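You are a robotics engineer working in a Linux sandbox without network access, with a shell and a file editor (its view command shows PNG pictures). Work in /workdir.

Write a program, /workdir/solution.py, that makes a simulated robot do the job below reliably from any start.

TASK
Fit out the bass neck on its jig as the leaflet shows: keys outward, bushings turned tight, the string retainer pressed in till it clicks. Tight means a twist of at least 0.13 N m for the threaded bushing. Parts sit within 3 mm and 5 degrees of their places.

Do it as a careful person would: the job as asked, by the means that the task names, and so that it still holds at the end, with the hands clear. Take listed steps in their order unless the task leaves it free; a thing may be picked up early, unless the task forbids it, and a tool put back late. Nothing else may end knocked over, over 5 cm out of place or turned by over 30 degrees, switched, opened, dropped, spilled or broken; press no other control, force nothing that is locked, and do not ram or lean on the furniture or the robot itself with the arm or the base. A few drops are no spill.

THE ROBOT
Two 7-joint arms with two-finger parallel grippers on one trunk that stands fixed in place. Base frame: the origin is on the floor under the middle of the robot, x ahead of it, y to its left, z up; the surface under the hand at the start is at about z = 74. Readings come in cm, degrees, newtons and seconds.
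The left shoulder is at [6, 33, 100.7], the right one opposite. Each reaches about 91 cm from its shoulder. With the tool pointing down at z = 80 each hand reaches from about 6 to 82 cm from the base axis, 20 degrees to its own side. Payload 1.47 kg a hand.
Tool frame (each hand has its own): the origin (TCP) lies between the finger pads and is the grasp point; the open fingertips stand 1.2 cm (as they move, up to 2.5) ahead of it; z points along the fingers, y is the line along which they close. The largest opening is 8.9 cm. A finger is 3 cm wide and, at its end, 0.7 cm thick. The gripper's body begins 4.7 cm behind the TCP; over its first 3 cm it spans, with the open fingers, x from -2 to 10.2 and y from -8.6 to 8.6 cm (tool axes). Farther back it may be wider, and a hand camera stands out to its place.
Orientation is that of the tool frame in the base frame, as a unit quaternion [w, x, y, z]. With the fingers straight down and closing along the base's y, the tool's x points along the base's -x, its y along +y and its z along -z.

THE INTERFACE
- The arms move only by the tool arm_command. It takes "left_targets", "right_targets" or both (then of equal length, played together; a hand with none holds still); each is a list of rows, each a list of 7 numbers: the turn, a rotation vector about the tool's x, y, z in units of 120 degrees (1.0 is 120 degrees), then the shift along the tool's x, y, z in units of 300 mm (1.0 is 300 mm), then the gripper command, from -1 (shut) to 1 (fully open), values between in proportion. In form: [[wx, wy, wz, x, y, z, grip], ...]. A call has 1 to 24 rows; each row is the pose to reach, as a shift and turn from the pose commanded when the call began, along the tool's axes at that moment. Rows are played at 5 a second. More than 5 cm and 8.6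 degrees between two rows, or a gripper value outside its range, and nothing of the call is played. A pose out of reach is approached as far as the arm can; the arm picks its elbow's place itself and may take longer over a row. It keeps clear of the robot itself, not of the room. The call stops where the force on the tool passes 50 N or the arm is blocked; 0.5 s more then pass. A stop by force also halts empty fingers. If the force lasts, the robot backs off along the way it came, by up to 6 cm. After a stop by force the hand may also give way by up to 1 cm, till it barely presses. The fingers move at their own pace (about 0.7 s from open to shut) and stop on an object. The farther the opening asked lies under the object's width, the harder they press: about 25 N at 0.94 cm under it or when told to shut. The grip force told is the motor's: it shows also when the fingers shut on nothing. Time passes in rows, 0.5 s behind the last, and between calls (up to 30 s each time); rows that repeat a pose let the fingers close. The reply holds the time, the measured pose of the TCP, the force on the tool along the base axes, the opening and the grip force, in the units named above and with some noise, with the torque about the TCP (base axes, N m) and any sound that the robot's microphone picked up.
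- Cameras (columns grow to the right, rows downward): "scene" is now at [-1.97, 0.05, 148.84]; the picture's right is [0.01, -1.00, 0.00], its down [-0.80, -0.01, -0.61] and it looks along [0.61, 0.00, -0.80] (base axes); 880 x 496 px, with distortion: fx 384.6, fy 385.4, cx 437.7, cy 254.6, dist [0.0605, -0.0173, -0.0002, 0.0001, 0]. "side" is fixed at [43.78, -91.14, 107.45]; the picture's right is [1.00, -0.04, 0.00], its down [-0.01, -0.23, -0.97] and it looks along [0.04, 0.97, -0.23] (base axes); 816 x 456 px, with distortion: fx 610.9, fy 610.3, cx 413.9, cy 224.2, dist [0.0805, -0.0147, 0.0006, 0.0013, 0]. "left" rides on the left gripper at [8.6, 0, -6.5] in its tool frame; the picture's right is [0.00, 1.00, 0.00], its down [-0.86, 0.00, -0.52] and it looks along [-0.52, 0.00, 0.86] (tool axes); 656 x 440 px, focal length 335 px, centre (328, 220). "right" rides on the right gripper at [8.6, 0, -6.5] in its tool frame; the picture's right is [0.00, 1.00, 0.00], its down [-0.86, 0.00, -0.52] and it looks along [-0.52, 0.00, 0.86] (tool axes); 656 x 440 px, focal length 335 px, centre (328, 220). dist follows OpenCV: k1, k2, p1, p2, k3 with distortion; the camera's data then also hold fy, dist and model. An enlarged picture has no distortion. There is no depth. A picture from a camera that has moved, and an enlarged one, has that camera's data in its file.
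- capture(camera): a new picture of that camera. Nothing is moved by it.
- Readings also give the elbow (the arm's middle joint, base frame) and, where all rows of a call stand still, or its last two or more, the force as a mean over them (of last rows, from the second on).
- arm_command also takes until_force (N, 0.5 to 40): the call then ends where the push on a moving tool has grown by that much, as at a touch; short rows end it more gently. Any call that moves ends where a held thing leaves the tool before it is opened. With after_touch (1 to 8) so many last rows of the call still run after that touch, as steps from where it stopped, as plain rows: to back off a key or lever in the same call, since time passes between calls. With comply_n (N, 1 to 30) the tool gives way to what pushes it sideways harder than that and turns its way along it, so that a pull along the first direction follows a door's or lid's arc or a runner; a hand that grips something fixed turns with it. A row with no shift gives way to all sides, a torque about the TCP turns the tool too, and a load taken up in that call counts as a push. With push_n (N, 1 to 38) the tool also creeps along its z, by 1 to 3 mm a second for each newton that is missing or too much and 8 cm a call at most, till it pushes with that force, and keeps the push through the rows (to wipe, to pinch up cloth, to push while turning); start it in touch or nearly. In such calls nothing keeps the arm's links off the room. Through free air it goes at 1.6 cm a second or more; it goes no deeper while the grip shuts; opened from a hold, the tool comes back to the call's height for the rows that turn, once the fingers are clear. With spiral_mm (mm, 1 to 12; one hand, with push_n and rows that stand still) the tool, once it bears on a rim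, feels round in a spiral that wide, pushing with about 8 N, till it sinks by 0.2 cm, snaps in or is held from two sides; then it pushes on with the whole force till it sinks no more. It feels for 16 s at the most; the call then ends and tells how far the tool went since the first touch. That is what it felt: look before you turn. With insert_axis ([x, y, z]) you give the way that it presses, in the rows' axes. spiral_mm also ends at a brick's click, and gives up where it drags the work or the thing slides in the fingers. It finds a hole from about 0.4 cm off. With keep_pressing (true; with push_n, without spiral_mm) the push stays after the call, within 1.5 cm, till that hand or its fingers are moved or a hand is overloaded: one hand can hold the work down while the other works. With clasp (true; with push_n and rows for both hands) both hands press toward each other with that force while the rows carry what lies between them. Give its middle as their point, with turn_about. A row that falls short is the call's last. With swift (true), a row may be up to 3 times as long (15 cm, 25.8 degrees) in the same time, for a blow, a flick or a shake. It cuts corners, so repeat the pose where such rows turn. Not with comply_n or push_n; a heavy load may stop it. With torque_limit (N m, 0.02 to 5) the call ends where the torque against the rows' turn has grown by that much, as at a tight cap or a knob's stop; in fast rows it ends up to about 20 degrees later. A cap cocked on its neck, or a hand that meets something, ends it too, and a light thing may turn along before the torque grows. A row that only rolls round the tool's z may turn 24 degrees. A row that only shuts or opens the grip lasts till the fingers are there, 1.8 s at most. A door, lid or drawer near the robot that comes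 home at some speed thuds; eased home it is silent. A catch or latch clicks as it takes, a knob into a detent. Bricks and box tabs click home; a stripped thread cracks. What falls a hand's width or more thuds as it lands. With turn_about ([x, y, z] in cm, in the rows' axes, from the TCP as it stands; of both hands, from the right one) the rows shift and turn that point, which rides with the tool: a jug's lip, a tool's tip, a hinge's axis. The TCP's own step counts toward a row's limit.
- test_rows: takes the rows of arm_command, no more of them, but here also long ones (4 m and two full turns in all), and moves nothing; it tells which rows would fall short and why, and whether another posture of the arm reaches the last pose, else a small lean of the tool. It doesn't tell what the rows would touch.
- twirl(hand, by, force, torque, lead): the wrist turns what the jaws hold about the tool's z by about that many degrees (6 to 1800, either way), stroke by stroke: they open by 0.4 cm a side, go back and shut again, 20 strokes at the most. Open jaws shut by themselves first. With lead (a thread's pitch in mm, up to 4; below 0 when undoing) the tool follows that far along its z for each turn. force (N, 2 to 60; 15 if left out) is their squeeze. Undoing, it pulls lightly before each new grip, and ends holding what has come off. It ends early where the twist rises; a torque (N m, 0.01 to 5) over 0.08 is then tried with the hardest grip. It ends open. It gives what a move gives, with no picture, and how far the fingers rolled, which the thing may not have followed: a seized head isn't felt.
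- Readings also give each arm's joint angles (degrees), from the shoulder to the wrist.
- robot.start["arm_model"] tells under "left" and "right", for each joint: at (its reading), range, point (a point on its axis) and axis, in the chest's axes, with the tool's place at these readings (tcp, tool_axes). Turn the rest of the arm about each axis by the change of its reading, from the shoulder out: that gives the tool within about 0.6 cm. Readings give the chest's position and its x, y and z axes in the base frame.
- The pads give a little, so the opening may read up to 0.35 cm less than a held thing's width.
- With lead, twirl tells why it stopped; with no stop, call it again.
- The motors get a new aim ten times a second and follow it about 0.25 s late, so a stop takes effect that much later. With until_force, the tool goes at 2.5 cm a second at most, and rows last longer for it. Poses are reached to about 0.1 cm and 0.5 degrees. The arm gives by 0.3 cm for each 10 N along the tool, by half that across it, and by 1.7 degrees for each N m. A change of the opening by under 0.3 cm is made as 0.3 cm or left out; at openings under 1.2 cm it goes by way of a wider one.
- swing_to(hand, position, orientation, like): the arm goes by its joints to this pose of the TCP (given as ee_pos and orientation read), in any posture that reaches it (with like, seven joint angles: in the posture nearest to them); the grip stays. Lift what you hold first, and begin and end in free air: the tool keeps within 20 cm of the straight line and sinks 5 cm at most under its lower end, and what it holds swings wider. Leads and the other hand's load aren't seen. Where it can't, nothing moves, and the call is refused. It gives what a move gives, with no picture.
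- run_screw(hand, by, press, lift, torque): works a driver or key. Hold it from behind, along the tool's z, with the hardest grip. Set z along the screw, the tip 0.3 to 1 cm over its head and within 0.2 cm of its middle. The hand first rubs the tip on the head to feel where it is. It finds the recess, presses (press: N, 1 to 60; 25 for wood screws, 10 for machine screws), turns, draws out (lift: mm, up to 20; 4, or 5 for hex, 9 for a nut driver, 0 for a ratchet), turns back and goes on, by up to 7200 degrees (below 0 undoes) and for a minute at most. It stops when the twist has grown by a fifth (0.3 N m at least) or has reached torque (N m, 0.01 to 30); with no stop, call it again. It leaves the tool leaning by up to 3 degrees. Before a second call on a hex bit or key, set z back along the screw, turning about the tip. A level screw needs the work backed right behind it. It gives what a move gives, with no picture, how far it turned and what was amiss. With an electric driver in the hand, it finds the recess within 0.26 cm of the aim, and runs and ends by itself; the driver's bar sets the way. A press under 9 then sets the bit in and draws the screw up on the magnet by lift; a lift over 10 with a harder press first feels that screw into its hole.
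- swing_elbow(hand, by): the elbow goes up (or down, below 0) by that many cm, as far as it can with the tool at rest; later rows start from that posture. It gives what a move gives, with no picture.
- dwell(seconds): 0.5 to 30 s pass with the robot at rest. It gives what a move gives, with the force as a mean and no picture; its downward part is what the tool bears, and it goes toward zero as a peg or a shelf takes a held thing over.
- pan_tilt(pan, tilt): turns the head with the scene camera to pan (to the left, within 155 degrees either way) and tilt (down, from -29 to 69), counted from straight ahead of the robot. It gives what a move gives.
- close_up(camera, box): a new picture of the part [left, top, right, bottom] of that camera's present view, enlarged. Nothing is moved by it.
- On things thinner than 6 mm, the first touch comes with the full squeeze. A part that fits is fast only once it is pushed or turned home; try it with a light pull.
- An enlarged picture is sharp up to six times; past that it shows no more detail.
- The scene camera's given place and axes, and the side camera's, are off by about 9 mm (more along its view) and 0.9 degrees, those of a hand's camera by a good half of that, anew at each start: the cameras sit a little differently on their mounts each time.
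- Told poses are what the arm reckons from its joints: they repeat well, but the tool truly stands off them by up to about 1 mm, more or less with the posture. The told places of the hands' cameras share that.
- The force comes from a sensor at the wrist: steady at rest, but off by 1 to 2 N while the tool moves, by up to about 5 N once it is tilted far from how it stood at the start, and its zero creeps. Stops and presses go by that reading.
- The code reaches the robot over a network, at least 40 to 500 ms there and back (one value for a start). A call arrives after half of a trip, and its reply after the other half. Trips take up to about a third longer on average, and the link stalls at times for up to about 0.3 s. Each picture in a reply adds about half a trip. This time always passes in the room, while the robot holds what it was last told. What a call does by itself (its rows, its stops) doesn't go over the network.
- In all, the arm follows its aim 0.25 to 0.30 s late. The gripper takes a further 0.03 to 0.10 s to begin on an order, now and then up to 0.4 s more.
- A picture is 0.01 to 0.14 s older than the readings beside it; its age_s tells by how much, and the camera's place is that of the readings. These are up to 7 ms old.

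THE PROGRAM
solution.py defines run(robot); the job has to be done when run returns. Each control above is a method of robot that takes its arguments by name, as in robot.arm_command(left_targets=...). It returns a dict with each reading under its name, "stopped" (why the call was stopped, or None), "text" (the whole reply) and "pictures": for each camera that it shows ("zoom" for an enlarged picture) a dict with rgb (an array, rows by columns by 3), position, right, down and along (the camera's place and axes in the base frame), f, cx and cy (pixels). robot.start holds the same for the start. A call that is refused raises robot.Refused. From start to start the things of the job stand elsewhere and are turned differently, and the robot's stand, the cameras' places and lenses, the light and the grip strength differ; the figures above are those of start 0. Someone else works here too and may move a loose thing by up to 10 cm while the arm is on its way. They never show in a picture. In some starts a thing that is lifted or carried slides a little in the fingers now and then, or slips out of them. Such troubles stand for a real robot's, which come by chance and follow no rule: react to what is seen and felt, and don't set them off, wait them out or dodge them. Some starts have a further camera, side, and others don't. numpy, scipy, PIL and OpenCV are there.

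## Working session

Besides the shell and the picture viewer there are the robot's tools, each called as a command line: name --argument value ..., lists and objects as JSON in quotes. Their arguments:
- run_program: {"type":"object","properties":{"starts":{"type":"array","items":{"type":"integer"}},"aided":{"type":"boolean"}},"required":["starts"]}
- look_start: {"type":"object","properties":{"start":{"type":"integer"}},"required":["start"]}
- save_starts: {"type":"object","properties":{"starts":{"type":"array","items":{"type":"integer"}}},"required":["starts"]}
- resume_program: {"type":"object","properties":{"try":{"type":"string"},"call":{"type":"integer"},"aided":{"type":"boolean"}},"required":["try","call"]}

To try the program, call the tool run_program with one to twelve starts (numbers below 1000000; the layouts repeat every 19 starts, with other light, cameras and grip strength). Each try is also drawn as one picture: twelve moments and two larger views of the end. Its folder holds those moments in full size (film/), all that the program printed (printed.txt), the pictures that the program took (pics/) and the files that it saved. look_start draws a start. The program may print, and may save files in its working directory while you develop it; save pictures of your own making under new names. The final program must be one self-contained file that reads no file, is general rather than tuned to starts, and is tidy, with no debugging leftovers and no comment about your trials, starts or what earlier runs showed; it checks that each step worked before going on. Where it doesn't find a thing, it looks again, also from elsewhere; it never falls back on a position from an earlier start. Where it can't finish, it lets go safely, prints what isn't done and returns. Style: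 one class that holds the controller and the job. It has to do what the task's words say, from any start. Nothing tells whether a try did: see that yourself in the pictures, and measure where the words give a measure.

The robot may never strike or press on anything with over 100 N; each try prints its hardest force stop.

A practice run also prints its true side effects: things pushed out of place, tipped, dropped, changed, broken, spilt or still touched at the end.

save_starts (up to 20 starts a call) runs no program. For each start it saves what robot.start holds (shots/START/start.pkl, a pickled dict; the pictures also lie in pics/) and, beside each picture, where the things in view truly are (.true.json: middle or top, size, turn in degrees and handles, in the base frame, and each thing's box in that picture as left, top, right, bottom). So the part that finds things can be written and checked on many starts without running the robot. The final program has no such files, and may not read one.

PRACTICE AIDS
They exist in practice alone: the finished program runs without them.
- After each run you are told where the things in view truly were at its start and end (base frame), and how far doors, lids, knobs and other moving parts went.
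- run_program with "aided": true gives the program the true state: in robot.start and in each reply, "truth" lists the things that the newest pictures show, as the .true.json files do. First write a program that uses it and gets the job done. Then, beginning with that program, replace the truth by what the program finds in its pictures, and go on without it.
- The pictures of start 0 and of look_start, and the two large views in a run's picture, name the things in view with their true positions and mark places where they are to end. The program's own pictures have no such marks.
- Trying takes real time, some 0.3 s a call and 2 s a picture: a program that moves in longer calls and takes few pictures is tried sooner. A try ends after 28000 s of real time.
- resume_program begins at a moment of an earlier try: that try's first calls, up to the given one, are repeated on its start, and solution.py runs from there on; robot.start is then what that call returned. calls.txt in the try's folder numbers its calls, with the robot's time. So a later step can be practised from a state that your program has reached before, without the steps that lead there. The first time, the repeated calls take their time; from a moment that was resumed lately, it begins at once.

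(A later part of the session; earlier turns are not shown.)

```bash
cd /workdir; cat src/d_motion.py src/e_finding.py
```

```text
# ------------------------------------------------------------------------- controller and job

class NeckFitter:
    """Drives both arms and does the job. A step that cannot be finished raises RuntimeError."""

    def __init__(self, robot):
        self.robot = robot
        self.state = dict(robot.start)
        self.aim = {hand: self.tool(hand) for hand in HANDS}
        self.opening = {hand: WIDE_OPEN for hand in HANDS}
        self.mount = {hand: CAMERA_MOUNT for hand in HANDS}
        self.jig = {}
        self.things = []
        self.surveyed = False
        self.ruled_out = []
        self.tried = []
        self.held = {}
        self.fitted = {}
        self.clicked = False

    # ------------------------------------------------------------------------- readings

    def call(self, control, **arguments):
        try:
            reply = getattr(self.robot, control)(**arguments)
        except self.robot.Refused as refusal:
            raise RuntimeError(f"{control} was refused: {refusal}") from refusal
        self.state.update(reply)
        self.clicked |= any(sound in str(reply.get("heard")) for sound in ("snap", "click"))
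        return reply

    def tool(self, hand):
        w, x, y, z = self.state[hand + "_orientation"]
        return step([*self.state[hand + "_ee_pos"], *Rotation.from_quat([x, y, z, w]).as_rotvec(degrees=True)])

    def width(self, hand):
        return self.state[hand + "_width"]

    # ----------------------------------------------------------------------- kinematics

    def forward(self, hand, joints):
        """The tool's pose at these joint angles, and a point and the axis of each joint."""
        model = self.robot.start["arm_model"][hand]
        frame = np.eye(4)
        frame[:3] = np.c_[np.transpose(self.state["chest axes"]), self.state["chest position"]]
        points, axes = [], []
        for point, axis, turn in zip(model["point"], np.array(model["axis"]), joints - model["at"]):
            points.append(apply(frame, point))
            axes.append(frame[:3, :3] @ axis)
            joint = step([0, 0, 0, *axis / norm(axis) * turn])
            frame = frame @ moved(joint, *(point - apply(joint, point)))
        tool = np.eye(4)
        tool[:3] = np.c_[np.transpose(model["tool_axes"]), model["tcp"]]
        return frame @ tool, np.array(points), np.array(axes)

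    def posture(self, hand, target):
        """The elbow-up joint angles for a tool pose, or None where it is out of reach."""
        wrist, camera = apply(target, [(0, 0, -25), (9, 0, -7)])
        x, y, z = wrist - SHOULDER[hand]
        if norm([x, y, z]) > 76 or min(norm((each - SHOULDER[OTHER[hand]])[:2]) for each in (wrist, camera)) < KEEP_OFF:
            return None
        bearing = -SIDE[hand] * np.degrees(np.arctan2(y, x))
        bend = np.interp(np.hypot(x, y), [15, 70], [160, 50])
        roll = wrap(SIDE[hand] * yaw_of(target) + bearing + 180)
        joints = np.array([bearing, 100 - 0.75 * bend, 0, bend, 0, 60, roll])
        for _ in range(40):
            tool, points, axes = self.forward(hand, joints)
            miss = between(tool, target)
            miss = np.r_[tool[:3, :3] @ miss[:3], 20 * tool[:3, :3] @ np.radians(miss[3:])]
            if norm(miss) < 0.05:
                joints[6] = wrap(joints[6])
                limits = np.array(self.robot.start["arm_model"][hand]["range"])
                inside = (joints > limits[:, 0] + 8).all() and (joints < limits[:, 1] - 6).all()
                return joints if inside and joints[3] > 36 else None
            jacobian = np.r_[np.cross(axes, tool[:3, 3] - points).T, 20 * axes.T]
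            jacobian[:, 2] = 0
            change = np.degrees(jacobian.T @ np.linalg.solve(jacobian @ jacobian.T + 0.5 * np.eye(6), miss))
            joints += change * min(1, 20 / np.abs(change).max())
        return None

    # --------------------------------------------------------------------------- motion

    def send(self, hand, poses, **options):
        """Play tool poses as rows, and keep track of the pose that the arm is now told to hold."""
        grip = float(np.clip(2 * self.opening[hand] / WIDE_OPEN - 1, -1, 1))
        rows = [between(self.aim[hand], target) for target in poses]
        rows = [[*map(float, row[3:] / 120), *map(float, row[:3] / 30), grip] for row in rows]
        reply = self.call("arm_command", **{hand + "_targets": rows}, **options)
        reached = poses[-1]
        if reply["stopped"]:
            legs = zip([self.aim[hand], *poses], poses)
            reached = min((a @ step(share * between(a, b)) for a, b in legs for share in np.linspace(0, 1, 21)),
                          key=lambda each: norm(between(each, self.tool(hand)) * [1, 1, 1, 0.1, 0.1, 0.1]))
        miss = between(reached, self.tool(hand))
        astray = norm(miss[:3]) > 0.15 or norm(miss[3:]) > 1
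        self.aim[hand] = reached @ step(miss * (1 if astray else 0.25))
        return reply

    def move(self, hand, *targets, pace=4.0, **options):
        """Go along straight lines through the targets, pace cm to a row. False if stopped."""
        while targets:
            poses = []
            for start, target in zip([self.aim[hand], *targets], targets):
                change = between(start, target)
                count = int(np.ceil(max(norm(change[:3]) / pace, norm(change[3:]) / 8, 1e-3) - 1e-6))
                poses += [start @ step(change * (i + 1) / count) for i in range(count)]
            poses, targets = (poses + poses[-1:])[:24], poses[24:]
            if self.send(hand, poses, **options)["stopped"]:
                return False
        return True

    def grip(self, hand, opening):
        self.opening[hand] = opening
        self.send(hand, [self.aim[hand]] * 2)
        return self.width(hand)

    def swing(self, hand, target):
        """Take the empty hand to a pose in free air, in the elbow-up posture."""
        joints = self.posture(hand, target)
        if joints is None:
            raise RuntimeError(f"the {hand} hand cannot reach {target[:3, 3].round()}")
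        x, y, z, w = Rotation.from_matrix(target[:3, :3]).as_quat()
        self.call("swing_to", hand=hand, position=target[:3, 3].tolist(),
                  orientation=[float(v) for v in (w, x, y, z)], like=joints.tolist())
        self.aim[hand] = self.tool(hand)

    def rise(self, hand):
        """Draw the hand straight up into free air."""
        if self.aim[hand][2, 3] < TABLE + FREE_AIR - 1.5:
            self.move(hand, at_height(self.aim[hand], TABLE + FREE_AIR))

    def travel(self, hand, target):
        """Take the empty hand to a pose by way of free air, with the other hand out of its way."""
        self.park(OTHER[hand])
        self.rise(hand)
        low = target[2, 3] < TABLE + FREE_AIR - 1.5
        self.swing(hand, at_height(target, TABLE + FREE_AIR) if low else target)
        if low and not self.move(hand, target):
            raise RuntimeError(f"the {hand} hand met something on its way down")

    def park(self, hand):
        rest = downward(32, 45 * SIDE[hand], TABLE + 28, 120 * SIDE[hand])
        if norm(between(self.tool(hand), rest)[:3]) > 1:
            self.rise(hand)
            self.swing(hand, rest)

    # -------------------------------------------------------------------------- pictures

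    def look(self, hand, point=None, span=None):
        """A picture from a hand camera, enlarged round a point so that it is span cm high."""
        if point is None:
            picture = self.call("capture", camera=hand)["pictures"][hand]
        else:
            x, y, depth = apply(inv(self.tool(hand) @ self.mount[hand]), point)
            half = np.array([328, 220]) * np.clip(335 * span / depth / 440, 1 / 6, 1)
            middle = np.clip([328 + 335 * x / depth, 220 + 335 * y / depth], half, [656, 440] - half)
            box = [int(round(v)) for v in (*middle - half, *middle + half)]
            picture = self.call("close_up", camera=hand, box=box)["pictures"]["zoom"]
        axes = Rotation.from_matrix(np.c_[picture["right"], picture["down"], picture["along"]]).as_matrix()
        tool = self.tool(hand)
        tool[:3, :3] = axes @ CAMERA_MOUNT[:3, :3].T
        return SimpleNamespace(
            hand=hand, tool=tool, camera=tool @ self.mount[hand], rgb=picture["rgb"], f=picture["f"],
            centre=np.array([picture["cx"], picture["cy"]]) - 0.5,
            soft=cv2.GaussianBlur(np.sqrt(picture["rgb"].astype(np.float32)), (0, 0), 0.9),
            fingers=[box_planes(*box) for box in hand_boxes(self.width(hand))[:-1]])

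    def look_from(self, hand, options, point=None, span=None):
        """A picture from the first of the tool poses that the hand reaches with its elbow in free air."""
        for target in options:
            joints = self.posture(hand, target)
            if joints is not None and joints[1] > -55 and joints[3] < 160:
                with suppress(RuntimeError):
                    self.travel(hand, target)
                    return self.look(hand, point, span)
        raise RuntimeError(f"the {hand} hand cannot look from {options[0][:3, 3].round()}")

    def look_down(self, hand, point, span=None):
        """A picture from above: enlarged round the point, or a wide one with the fingers to one side."""
        height, aside = (24, 0) if span else (36, 5)
        options = [pose(*point, yaw * SIDE[hand] + 90, roll=180 + oblique) @ pose(0, 0, -height, roll=tilt)
                   @ pose(y=aside) @ inv(CAMERA_MOUNT)
                   for oblique, tilt in ((0, 0), (0, 15), (20, 0), (-20, 0)) for yaw in (180, 135, 90, 45, 0)]
        return self.look_from(hand, options, point if span else None, span)

    def look_at(self, hand, point, yaw, height, span, aside=0.0):
        """An enlarged picture of a point, with the fingers pointing down from a height above it."""
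        options = [downward(*point, yaw + turn) @ pose(pitch=lean) @ pose(0.6 * height - 4.7, aside, -height)
                   for turns in ((0, 40, -40, 80, -80), (120, -120, 180))
                   for lean, turn in product((0, 15, -15, 30), turns)]
        return self.look_from(hand, options, point, span)

    # --------------------------------------------------------------------------- finding

    def find_jig(self):
        """Find the jig, then calibrate each hand's camera on the end of it that lies nearer."""
        for x, y in ((58, 17), (44, 17), (72, 17), (58, -5), (58, 35)):
            view = self.look_down("left", (x, y, TABLE))
            found = match([view], "jig", pose(z=TABLE), (x - 18, y - 25), (x + 18, y + 25), range(-111, -68, 3), 1)
            if found and found[0][1] > 0.6:
                break
        else:
            raise RuntimeError("the jig was not found")
        jig = refine([view], "jig", found[0][0]).pose
        for hand, along in (("left", 0), ("right", CRADLE)):
            point, side = apply(jig, [along, 0, PLATE_TOP]), SIDE[hand]
            views = [self.look_at(hand, point, yaw * side, height, 13, aside * side)
                     for yaw, height, aside in ((200, 18, 8), (200, 13, -8), (110, 13, 0), (20, 13, 8), (20, 20, -8))]
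            self.mount[hand], jig, support = calibrate(views, jig, along)
            if support < 0.5:
                raise RuntimeError(f"the {hand} camera could not be calibrated")
            self.jig[hand] = jig
        self.things = [SimpleNamespace(kind="jig", pose=self.jig["left"], fixed=True)]
        return self.things[0]

    def on_jig(self, along, across):
        return apply(self.jig["left"], [along, across, 0])

    def missing(self, kind):
        return LOOSE[kind].count - sum(thing.kind == kind for thing in self.things)

    def survey(self):
        """Find every loose thing afresh, looking from further places while any is missing."""
        rounds = ([("left", -12, -9), ("left", -3, 11), ("left", 13, -9), ("right", 37, -9), ("right", 33, 11)],
                  [("right", 44, 0), ("right", 24, -4), ("left", 2, -14), ("left", -20, 4), ("left", 14, 8)])
        corners = apply(self.jig["left"], WORK_AREA)[:, :2]
        low, high = corners.min(axis=0), corners.max(axis=0)
        views = []
        for places in rounds:
            views += [self.look_down(hand, self.on_jig(along, across)) for hand, along, across in places]
            self.things = [thing for thing in self.things if thing.fixed]
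            for kind in filter(self.missing, LOOSE):
                self.spot(views, kind, candidates(views, kind, low, high, 25, fallen=False))
            if not any(map(self.missing, GRASPS)):
                break
        for kind in filter(self.missing, GRASPS):
            self.search(views, kind, candidates(views, kind, low, high, 10, levels=LEVELS))
        self.surveyed = True

    def is_new(self, kind, frame, rivals):
        """Whether a place is neither known to be wrong nor taken by a thing of the rival kinds."""
        return not (any(covers(thing, frame[:3, 3], 0.3) for thing in self.things if thing.kind in rivals)
                    or any(kind == other and apart(frame, place) < 1.5 for other, place in self.ruled_out))

    def spot(self, views, kind, found):
        """Add the missing things of a kind that plainly lie on the table."""
        for frame, score in found:
            if self.missing(kind) and score > LOOSE[kind].least and self.is_new(kind, frame, ["jig", *GRASPS]):
                fit = refine(views, kind, frame, ON_TABLE, 0.4, self.screens(), sway=SWAY)
                if fit.support > 0.55:
                    self.things.append(SimpleNamespace(kind=kind, pose=fit.pose, fixed=False))

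    def search(self, views, kind, found):
        """Look closely at the likeliest places of a thing that has fallen over or onto others."""
        screens = self.screens()
        fits = [fit_loosely(views, kind, [frame], screens) for frame, _ in found if self.is_new(kind, frame, [kind])]
        fits.sort(key=lambda fit: -fit.evidence)
        places = [fit.pose for fit in fits if not too_dark(views, kind, fit.pose)]
        for frame in islice((each for each in places if self.missing(kind) and self.is_new(kind, each, [kind])), 6):
            thing = SimpleNamespace(kind=kind, pose=frame, fixed=False)
            with suppress(RuntimeError):
                self.inspect("left" if frame[1, 3] > -5 else "right", thing)
                if self.is_new(kind, thing.pose, [kind]):
                    self.things.append(thing)

    def screens(self, *left_out):
        """The known things that may hide an edge, for the fitting functions."""
        return [(thing.pose, SHAPES[thing.kind].planes, 0.08) for thing in self.things
                if not any(thing is each for each in left_out)]

    def close_views(self, hand, point, span):
        """Enlarged pictures of a point from all the sides that can be reached, by this hand first."""
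        for each, yaw in product((hand, OTHER[hand]), (None, 90, 200)):
            with suppress(RuntimeError):
                if yaw is None:
                    yield self.look_down(each, point, span)
                else:
                    yield self.look_at(each, point, yaw * SIDE[each], 13, span)

    def inspect(self, hand, thing):
        """Look closely at a thing from several sides and correct its pose, however it lies."""
        kind, place, others = thing.kind, thing.pose[:2, 3], self.screens(thing)
        sights = self.close_views(hand, moved(thing.pose, z=0.5)[:3, 3], LOOSE[kind].span + 3)
        views = list(islice(sights, 2))
        starts = [thing.pose, *(frame for frame, _ in candidates(views[:1], kind, place - 2, place + 2, 1))]
        fit = best_fit(views, kind, starts, ON_TABLE, 0.3, others, sway=SWAY)
        if views and (fit.support < 0.72 or off_table(kind, fit.pose)):
            views += islice(sights, 1)
            spread = ANYHOW if off_table(kind, fit.pose) else ON_TABLE
            fit = refine(views, kind, fit.pose, spread, 0.3, others, sway=SWAY)
            free = fit_anyhow(views, kind, thing.pose, others)
            if free.evidence > fit.evidence and (spread == ANYHOW or free.support > fit.support + 0.1):
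                fit = free
        if kind == "nut":
            either_way_up = [fit.pose, fit.pose @ pose(z=1.2, pitch=180)]
            fit = best_fit(views, kind, either_way_up, ON_TABLE, 0.15, others, sway=SWAY)
        sunk = fit.pose[2, 3] < settled(kind, fit.pose)[2, 3] - 0.4
        scant = fit.evidence <= (2.5 if kind == "retainer" else 7) * len(views)
        if fit.support < 0.6 or scant or sunk or too_dark(views, kind, fit.pose):
            self.ruled_out.append((kind, thing.pose))
            raise RuntimeError(f"the {kind} is not where it was seen")
        thing.pose = fit.pose

    def nearest(self, kind, goal):
        """The loose thing of a kind that is the least way off a goal."""
        if not self.surveyed:
            self.survey()
        loose = [thing for thing in self.things if thing.kind == kind and not thing.fixed]
        if not loose:
            self.ruled_out.clear()
            raise RuntimeError(f"no {kind} was found")
        return min(loose, key=lambda each: apart(each.pose, goal) - 100 * off_table(kind, each.pose)
                   + (kind == "head") * abs(wrap(yaw_of(each.pose) - yaw_of(goal))) / 10)
```

```bash
cd /workdir; cat src/b_shapes.py; cat dev/log.py; cat dev/data.py; ls dev; ls runs/030_start25 runs/030_start26
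```

```text
# --------------------------------------------------------------------------------- shapes

def circle(radius, x=0.0, y=0.0, count=24):
    turn = np.arange(count) * 2 * np.pi / count
    return np.c_[x + radius * np.sin(turn), y + radius * np.cos(turn)]


def hexagon(across_flats):
    return circle(across_flats / np.sqrt(3), count=6)


def rectangle(length, width, x=0.0, y=0.0):
    return np.array([[-1, -1], [1, -1], [1, 1], [-1, 1]]) * [length / 2, width / 2] + [x, y]


def level(outline, *heights):
    """The corners of an outline at each of the heights."""
    return np.vstack([np.c_[outline, np.full(len(outline), z)] for z in heights])


def make_shape(solids, loops=(), lines=(), spacing=0.25, creases=True):
    """Sample the edges of convex solids, and of loops and lines drawn on their top faces."""
    edges = []
    for corners in solids:
        hull = ConvexHull(corners)
        for face, neighbours in enumerate(hull.neighbors):
            for corner, other in enumerate(neighbours):
                normals = hull.equations[[face, other], :3]
                if face < other and angle(*normals) > 2:
                    edges.append((*corners[np.delete(hull.simplices[face], corner)], *normals))
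    up = np.array([0.0, 0.0, 1.0])
    for loop in loops:
        edges += [(a, b, up, up) for a, b in zip(loop, np.roll(loop, -1, axis=0))]
    for line in lines:
        edges += [(a, b, up, up) for a, b in zip(line[:-1], line[1:])]
    samples = []
    for a, b, first, second in edges:
        a, b = np.array(a, float), np.array(b, float)
        count = int(np.ceil(norm(b - a) / spacing))
        crisp = creases and not 1 < angle(first, second) < 35
        samples += [(*(a + (b - a) * (i + 0.5) / count), *(b - a) / norm(b - a), *first, *second,
                     crisp, norm(b - a) / count) for i in range(count)]
    samples = np.array(samples)
    planes = [np.unique(ConvexHull(corners).equations.round(4), axis=0) for corners in solids]
    return SimpleNamespace(points=samples[:, 0:3], tangents=samples[:, 3:6], planes=planes,
                           normals=samples[:, 6:12].reshape(-1, 2, 3), crisp=samples[:, 12] > 0,
                           lengths=samples[:, 13], solids=solids, corners=np.vstack(solids))


# The jig and the neck have their origin amid the four pockets or holes, with x toward the heel.
POSTS = [(-2.5, 2.5), (2.5, 2.5), (-2.5, -2.5), (2.5, -2.5)]
PLATE_TOP, POCKET_FLOOR = 1.7, 1.2
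BODY_TOP, POST_TOP, BARREL = 1.4, 4.88, 0.79
HEADSTOCK_TOP, SLOT_FLOOR, FRETBOARD_TOP = 1.41, 1.48, 2.12
NECK_SEAT = POCKET_FLOOR + BODY_TOP
RETAINER_HOLE, NUT_SLOT, NECK_BALANCE, CRADLE = 4.91, 7.22, 17.3, 39.0


def jig_shape():
    solids = [level(rectangle(11.97, 9.18), 0, PLATE_TOP), level(rectangle(37.2, 7.54, 24.4), 0, 1.2),
              level(rectangle(3.96, 6.3, CRADLE), 1.2, NECK_SEAT),
              *(level(rectangle(3.96, 0.7, CRADLE, y), 1.2, 3.45) for y in (-3.43, 3.43))]
    pockets = [level(rectangle(3.08, 2.48, x, y), PLATE_TOP) for x, y in POSTS]
    screws = [level(circle(0.33, x, y, 12), 1.3) for x in (7.9, 42.02) for y in (-2.78, 2.78)]
    return make_shape(solids, pockets + screws, spacing=0.4)


def neck_shape():
    frets = 7.58 + 53.32 * (1 - 2 ** (-np.arange(19) / 12))
    fretboard = np.array([(7.56, -2.19), (43, -2.74), (43, 2.74), (7.56, 2.19)])
    half = np.array([(-6.4, 2.4), (-6.35, 2.8), (-6.05, 3.22), (-4.6, 4.06), (-3.7, 4.31), (3.6, 4.08),
                     (4.4, 3.86), (5, 3.38), (6, 2.3)])
    solids = [level(np.r_[half, half * [1, -1]], 0, 1.38), level(fretboard, 1.45, FRETBOARD_TOP),
              level(rectangle(0.54, 4.38, 6.62), 1.45, FRETBOARD_TOP)]
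    holes = [level(circle(0.74, x, y, 20), HEADSTOCK_TOP) for x, y in POSTS]
    holes.append(level(circle(0.21, RETAINER_HOLE, 0, 10), HEADSTOCK_TOP))
    dots = [level(circle(0.325, frets[n - 1:n + 1].mean(), y, 10), FRETBOARD_TOP)
            for n, y in ((3, 0), (5, 0), (7, 0), (9, 0), (12, -0.9), (12, 0.9), (15, 0), (17, 0))]
    wires = [[(x + side, -1.9, 2.17), (x + side, 1.9, 2.17)] for x in frets[1:] for side in (-0.105, 0.105)]
    return make_shape(solids, holes + dots, wires, spacing=0.5)


def head_shape():
    """A machine head: origin under the post, key along -y."""
    turn = np.arange(28) * 2 * np.pi / 28
    radius = 1.207 - 0.065 * np.cos(2 * turn) - 0.064 * np.cos(3 * turn)
    face, rim = (np.c_[r * np.sin(turn), -4.189 - r * np.cos(turn)] for r in (radius, radius + 0.167))
    body = np.r_[level(rectangle(2.98, 2.39), 0.15), level(rectangle(2.93, 2.35), 1.37)]
    cap = np.r_[level(circle(0.453), 4.758), level(circle(0.358), POST_TOP)]
    shaft = level(circle(0.298, 0, 0.975, 16), -3.3, -1.0)[:, [0, 2, 1]]
    key = np.r_[level(face, 0.72, 1.226), level(rim, 0.97, 1.032)]
    slot = [[(x, -0.3, POST_TOP), (x, 0.3, POST_TOP)] for x in (-0.06, 0.06)]
    return make_shape([body, level(circle(0.673), 1.0, 1.8), level(circle(0.45), 1.0, 4.76), cap, shaft, key],
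                      lines=slot)


def bushing_shape():
    """A bushing: origin under the barrel, two flats facing x."""
    return make_shape([level(circle(0.652), 0, BARREL), level(circle(1.064), BARREL, 0.911),
                       np.r_[level(hexagon(1.716), 0.911, 1.495), level(hexagon(1.58), 1.6)]],
                      [level(hexagon(0.851), 1.6)], spacing=0.2)


def nut_shape():
    """The nut: origin under its middle, with four string marks across its top."""
    marks = [level(rectangle(0.61, 0.26, 0, y), 1.1, 1.205) for y in (-1.65, -0.55, 0.55, 1.65)]
    return make_shape([level(rectangle(0.6, 4.4), 0, 1.2), *marks], spacing=0.2)


def retainer_shape():
    """The string retainer: origin in the middle of its head, pin along -z."""
    return make_shape([np.r_[level(circle(0.8), -0.35, 0.3), level(circle(0.7), -0.4, 0.4)],
                       level(circle(0.5), -0.7, -0.4),
                       np.r_[level(circle(0.2, count=12), -1.5, -0.7), level(circle(0.12, count=12), -1.6)]],
                      spacing=0.12, creases=False)


SHAPES = {"jig": jig_shape(), "neck": neck_shape(), "head": head_shape(), "bushing": bushing_shape(),
          "nut": nut_shape(), "retainer": retainer_shape(),
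          "board": make_shape([level(rectangle(21, 4), 0, 0.8)], spacing=0.5)}
WORK_AREA = np.array([(-29, -20.5, 0), (51, 25, 0)])  # the bench round the jig, in the jig's axes


def settled(kind, frame):
    """The pose raised or lowered so that the thing lies on the table."""
    lowest = apply(frame, SHAPES[kind].corners)[:, 2].min() if tilt_of(frame) > 1 else frame[2, 3]
    return moved(frame, z=TABLE - lowest)


def loose_kind(kind, count, least, turn, symmetry, span, usual=((0, 0),), fallen=(), propped=(), tint=None):
    """What the search needs to know of a kind of thing.

    These are: how many there are, the least score of a match, the step of the turns to try, the turn
    that leaves it looking the same, the height of a close picture, the (pitch, roll) of the ways that it
    lies as a rule, after a fall and propped on something, and the mix of log colours that marks it out.
    """
    usual, fallen, propped = ([settled(kind, pose(pitch=pitch, roll=roll)) for pitch, roll in ways]
                              for ways in (usual, fallen, propped))
    return SimpleNamespace(count=count, least=least, turn=turn, symmetry=symmetry, span=span, usual=usual,
                           restings=usual + fallen, ways=usual + fallen + propped, tint=tint)


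LOOSE = {"neck": loose_kind("neck", 1, 0.45, 3, 360, 20),
         "board": loose_kind("board", 1, 0.7, 3, 180, 20),
         "head": loose_kind("head", 4, 0.4, 5, 360, 12,
                            fallen=[(90, 0), (-90, 0), (106, 0), (-106, 0), (0, -90), (0, -102), (0, 140)],
                            propped=[(20, 0), (-20, 0), (0, 20), (0, -20)]),
         "bushing": loose_kind("bushing", 4, 0.4, 10, 60, 5, fallen=[(95, 0), (180, 0), (67, 0)], tint=(0.7, 0.3, -1)),
         "nut": loose_kind("nut", 1, 0.36, 5, 180, 6, fallen=[(90, 0), (180, 0)], tint=(0, 0, 1)),
         "retainer": loose_kind("retainer", 1, 0.33, 10, 10, 5, [(90, 0), (180, 0), (62, 0)], tint=(0, -1.3, 0))}
LEVELS = (0, 1.4, 4.3)  # the heights of the table, the jig and the fitted neck


def points_of(thing):
    return apply(thing.pose, SHAPES[thing.kind].points)


def off_table(kind, frame):
    """How far the thing's lowest point is over the table; zero where it rests on the table."""
    gap = frame[2, 3] - settled(kind, frame)[2, 3]
    return gap if gap > 0.3 else 0.0


def head_seat(x, y):
    return pose(x, y, POCKET_FLOOR, 0 if y < 0 else 180)


def seated_heads(jig):
    """Points on the four machine heads as they are to sit in the jig."""
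    return np.vstack([apply(jig @ head_seat(x, y), SHAPES["head"].points) for x, y in POSTS])


CAMERA_MOUNT = pose(8.63, 0, -6.48, pitch=-31.15) @ pose(yaw=90)


def tip_ahead(opening):
    """How far the fingertips stand ahead of the TCP."""
    return np.interp(opening, [0, 1.07, 2.2, 3.6, 5.28, 7.08, 8.87], [2.45, 2.5, 2.48, 2.39, 2.2, 1.79, 1.2])


def hand_boxes(opening):
    """The hand as boxes (low corner, high corner) in the tool frame, the fingers first."""
    tip, inner = tip_ahead(opening), opening / 2
    boxes = []
    for half, thickness, near, far in ((1.5, 0.75, 0, 3.5), (0.9, 1.4, 0.75, 3.5), (1.5, 3, 3.5, 5), (1.5, 4.2, 5, 8)):
        boxes += [[(-half, inner, tip - far), (half, inner + thickness, tip - near)],
                  [(-half, -inner - thickness, tip - far), (half, -inner, tip - near)]]
    return np.array(boxes + [[(-2, -5, -12), (10.5, 5, -4.7)]])


def box_planes(low, high):
    return np.c_[np.r_[np.eye(3), -np.eye(3)], np.r_[-np.asarray(high), low]]




# ---- dev hooks
import pickle, time, os, sys, traceback
np.set_printoptions(precision=2, suppress=True, linewidth=200)
DEV = SimpleNamespace(n=0, pic=0, f=None, truth={})
_call, _refine, _look = NeckFitter.call, refine, NeckFitter.look
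def call(self, control, **a):
    DEV.f = self; DEV.n += 1
    r = _call(self, control, **a)
    for t in r.get('truth', []): DEV.truth[(t['name'], tuple(t['centre']))] = t
    if control in ('capture', 'close_up'): return r
    h = a.get('hand') or ('left' if 'left_targets' in a else 'right')
    T = self.tool(h)
    o = {k: v for k, v in a.items() if k not in ('left_targets', 'right_targets', 'hand', 'position', 'orientation', 'like')}
    import sys
    who = '<'.join(sys._getframe(i).f_code.co_name for i in (2, 3, 4) if sys._getframe(i - 1).f_code.co_name != 'run' and sys._getframe(i).f_code.co_name not in ('send','w')) if True else ''
    print('#%d %.0fs %s %s %s n=%d' % (DEV.n, r['time'], who, control[:5], h[0], len(a.get(h + '_targets', []))), o or '', T[:3, 3], 'yaw %.1f tilt %.1f w %.2f' % (yaw_of(T), angle(T[:3, 2], [0, 0, -1]), r[h + '_width']), 'F', r[h + '_contact_force'],
          'q', np.round(r[h + '_joint angles']).astype(int).tolist(), 'M', r[h + '_wrist_torque'], (r['stopped'] or '').replace('the force on the tool changed by as much as was asked','TOUCH').split('; the commanded pose')[0])
    extra = [l for l in r['text'].split('\n') if not l.startswith(('time', 'left_', 'right_', 'chest', 'head pan', 'truth')) and len(l) < 500 and l.strip() and l.strip() != str(r['stopped']).strip()]
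    ks = [k for k in r if not k.startswith(('left_', 'right_', 'left joints', 'right joints', 'stopped in', 'stops so far')) and k not in ('time', 'stopped', 'text', 'pictures', 'truth', 'chest position', 'chest axes', 'head pan, tilt')]
    if ks: print('    ', {k: r[k] for k in ks})
    return r
def look(self, hand, point=None, span=None):
    v = _look(self, hand, point, span); DEV.pic += 1; v.n = DEV.n
    d = dict(vars(v)); del d['soft']; pickle.dump(d, open('v%03d.pkl' % DEV.n, 'wb'))
    return v
def note(tag, who, views, kind, frame, fit, spread, reach, others, axes):
    T = fit.pose
    d = between(frame, T) if axes is None else np.r_[(inv(axes) @ T)[:3, 3] - (inv(axes) @ frame)[:3, 3], axes[:3, :3].T @ frame[:3, :3] @ between(frame, T)[3:]]
    print('  ', tag, who, kind, [v.n for v in views], 'sup %.2f ev %.0f' % (fit.support, fit.evidence), T[:3, 3], 'yaw %.1f tilt %.0f' % (yaw_of(T), tilt_of(T)), 'd', d)
    pickle.dump(dict(who=who, kind=kind, frame=frame, T=T, spread=spread, reach=reach, others=others, axes=axes, views=[v.n for v in views]), open('f%03d_%s_%d.pkl' % (DEV.n, kind, len([f for f in os.listdir('.') if f.startswith('f%03d_' % DEV.n)])), 'wb'))
def refine(views, kind, frame, spread=ON_TABLE, reach=0.3, others=(), axes=None, sway=0.0):
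    fit = _refine(views, kind, frame, spread, reach, others, axes, sway)
    who = sys._getframe(1).f_code.co_name
    if who not in ('<genexpr>', '<listcomp>'): note('fit', who, views, kind, frame, fit, spread, reach, others, axes)
    return fit
NeckFitter.call, NeckFitter.look = call, look
_best = best_fit
def best_fit(views, kind, starts, spread, reach, others=(), axes=None, sway=0.0):
    fit = _best(views, kind, starts, spread, reach, others, axes, sway)
    note('best', sys._getframe(1).f_code.co_name, views, kind, starts[0], fit, spread, reach, others, axes)
    return fit
_take, _sight = NeckFitter.take, NeckFitter.sight_held
def take(self, thing, plan):
    def p():
        t = time.time(); g = plan(); T = thing.pose @ g.hold
        print('   plan', thing.kind, g.use, g.hand, 'w %.1f o %.1f' % (g.width, g.opening), 'lean %.0f roll %.0f' % (angle(T[:3, 2], [0, 0, -1]), np.degrees(np.arcsin(T[2, 1]))), 'to', g.goal[:3, 3], 'tilt %.0f' % tilt_of(g.goal), '%.1fs' % (time.time() - t)); return g
    return _take(self, thing, p)
def sight_held(self, hand):
    before = self.held[hand].pose; v = _sight(self, hand); after = self.held[hand].pose; d = after[:3, 3] - before[:3, 3]; r = before[:3, :3] @ between(before, after)[3:]
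    if norm(d) > .2 or norm(r) > 2: print('   SLID', d, r)
    return v
NeckFitter.take, NeckFitter.sight_held = take, sight_held
def dump(f):
    pickle.dump(dict(mount=f.mount, jig=f.jig, things=f.things, held=f.held, opening=f.opening, fitted=f.fitted, surveyed=f.surveyed), open('state%03d.pkl' % DEV.n, 'wb'))
def wrapm(name):
    fn = getattr(NeckFitter, name, None)
    if fn is None: return
    def w(self, *a, **k):
        dump(self); print('==', name, a, 'call', DEV.n)
        out = fn(self, *a, **k)
        if name == 'survey': print('   things', [(t.kind, t.pose[:2, 3].round(1).tolist(), round(yaw_of(t.pose))) for t in self.things if not t.fixed])
        if name == 'find_jig': print('   jig', [(J[:2, 3], round(float(yaw_of(J)), 2), between(CAMERA_MOUNT, self.mount[h])) for h, J in self.jig.items()])
        return out
    setattr(NeckFitter, name, w)
for _n in ('find_jig', 'survey', 'fit_head', 'fit_neck', 'start_bushing', 'tighten_bushing', 'fit_nut', 'fit_retainer'): wrapm(_n)
def wrapr(name):
    fn = getattr(NeckFitter, name)
    def w(self, *a, **k):
        out = fn(self, *a, **k); print('   ->', name, np.round(out, 3)); return out
    setattr(NeckFitter, name, w)
for _n in ('press', 'lower'): wrapr(_n)
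_run = run
def run(robot):
    import sys, io
    real = sys.stdout; sys.stdout = open('log.txt', 'w', buffering=1); t = time.time()
    try: (globals().get('dev_run') or _run)(robot)
    except Exception: traceback.print_exc(file=sys.stdout)
    finally: sys.stdout.close(); sys.stdout = real
    L = open('log.txt').read().split('\n')
    print('real %.0fs' % (time.time() - t), '|'.join(l[:90] for l in L if l and not l.startswith(('#', '  ', '==', 'Traceb')))[-400:])
def restore(robot, path):
    f = NeckFitter(robot); s = pickle.load(open(path, 'rb')); vars(f).update(s); DEV.n = int(path[-7:-4]); return f
import sys; sys.path.insert(0,'/workdir')
from lib import *
import pickle,time,glob,os
np.set_printoptions(precision=2,suppress=True,linewidth=200)
def mk(v):
    v=SimpleNamespace(**v); v.soft=cv2.GaussianBlur(np.sqrt(v.rgb.astype(np.float32)), (0, 0), 0.9); return v
def load(f):
    d=pickle.load(open(f,'rb')); d['V']={k:mk(v) for k,v in d['V'].items()}; return d
def tile(ims,f,cols=3,w=656):
    ims=[cv2.resize(i,(w,int(w*i.shape[0]/i.shape[1])),interpolation=cv2.INTER_AREA) for i in ims]
    h=max(i.shape[0] for i in ims); ims=[np.pad(i,((0,h-i.shape[0]),(0,0),(0,0))) for i in ims]
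    while len(ims)%cols: ims.append(0*ims[0])
    cv2.imwrite(f,np.vstack([np.hstack(ims[i:i+cols]) for i in range(0,len(ims),cols)])[...,::-1])
def draw(v,kind,T,im=None,others=(),col=(255,0,0),r=10):
    im=v.rgb.copy() if im is None else im; sh=SHAPES[kind]
    s=outline_from(sh,apply(inv(T),v.camera[:3,3])); s[s]=in_sight(v,apply(T,sh.points[s]),others)
    for p in project(v,apply(inv(v.camera)@T,sh.points[s])): cv2.circle(im,(int(p[0]*16),int(p[1]*16)),r,col,-1,cv2.LINE_AA,4)
    return im
NAMES={'machine head':'head','threaded bushing':'bushing','bone nut':'nut','string retainer':'retainer','bass neck':'neck','bushing board':'board'}
def true_pose(t):
    k=NAMES[t['name']]; x,y,z=t['centre']; T=pose(x,y,t['foot_top_z'][0],t['yaw'])
    if k=='head': T=T@pose(0,2.15)
    if k=='neck': T=T@pose(-18.25)
    if k=='retainer': T=pose(x,y,z,t['yaw'])
    return k,T
def full(f):
    d=load(f); c=pickle.load(open(f.replace('data','cal'),'rb'))
    for v in d['V'].values(): v.camera=v.tool@(c['ml'] if v.hand=='left' else c['mr'])
    d['J']=c['J']; d['true']=[true_pose(t) for t in d['T'] if t['name'] in NAMES]
    return d
cal.py
cal2.py
chk.py
collect.py
colour_unused.py
data.py
det.py
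det2.py
dimfit.py
e.py
edit.py
fake.py
headfit.py
headfit2.py
headviews.pkl
log.py
ly.pkl
ov.py
s1.py
sv.py
t1.py
t10.py
t11.py
t12.py
t13.py
t14.py
t15.py
t16.py
t17.py
t18.py
t19.py
t2.py
t20.py
t21.py
t3.py
t4.py
t5.py
t6.py
t7.py
t8.py
t9.py
t_any.py
t_any2.py
t_b.py
t_bias.py
t_cam.py
t_col.py
t_cov.py
t_drag.py
t_drag2.py
t_drag3.py
t_fing.py
t_inspect.py
t_ly.py
t_ly2.py
t_ly3.py
t_open.py
t_path.py
t_reach.py
t_rec.py
t_self.py
t_sv.py
t_sv2.py
t_sv3.py
t_sv4.py
t_sv5.py
x1.py
x_drag.py
x_drop.py
x_right.py
x_sweep.py
x_tight.py
x_tight2.py
x_tight3.py
runs/030_start25:
calls.txt
film
film.png
log.txt
pics
printed.txt
solution.py
state000.pkl
state011.pkl
state021.pkl
state031.pkl
state041.pkl
state051.pkl
state061.pkl
state071.pkl
state081.pkl
state091.pkl
v003.pkl
v005.pkl
v007.pkl
v009.pkl
v011.pkl
v013.pkl
v015.pkl
v017.pkl
v019.pkl
v021.pkl
v023.pkl
v025.pkl
v027.pkl
v029.pkl
v031.pkl
v033.pkl
v035.pkl
v037.pkl
v039.pkl
v041.pkl
v043.pkl
v045.pkl
v047.pkl
v049.pkl
v051.pkl
v053.pkl
v055.pkl
v057.pkl
v059.pkl
v061.pkl
v063.pkl
v065.pkl
v067.pkl
v069.pkl
v071.pkl
v073.pkl
v075.pkl
v077.pkl
v079.pkl
v081.pkl
v083.pkl
v085.pkl
v087.pkl
v089.pkl
v091.pkl
v093.pkl
v095.pkl
v097.pkl
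v099.pkl
v101.pkl

runs/030_start26:
calls.txt
film
film.png
log.txt
pics
printed.txt
solution.py
state000.pkl
state011.pkl
state021.pkl
state031.pkl
state041.pkl
state051.pkl
state061.pkl
state071.pkl
state081.pkl
state091.pkl
v003.pkl
v005.pkl
v007.pkl
v009.pkl
v011.pkl
v013.pkl
v015.pkl
v017.pkl
v019.pkl
v021.pkl
v023.pkl
v025.pkl
v027.pkl
v029.pkl
v031.pkl
v033.pkl
v035.pkl
v037.pkl
v039.pkl
v041.pkl
v043.pkl
v045.pkl
v047.pkl
v049.pkl
v051.pkl
v053.pkl
v055.pkl
v057.pkl
v059.pkl
v061.pkl
v063.pkl
v065.pkl
v067.pkl
v069.pkl
v071.pkl
v073.pkl
v075.pkl
v077.pkl
v079.pkl
v081.pkl
v083.pkl
v085.pkl
v087.pkl
v089.pkl
v091.pkl
v093.pkl
v095.pkl
v097.pkl
v099.pkl
v101.pkl
```

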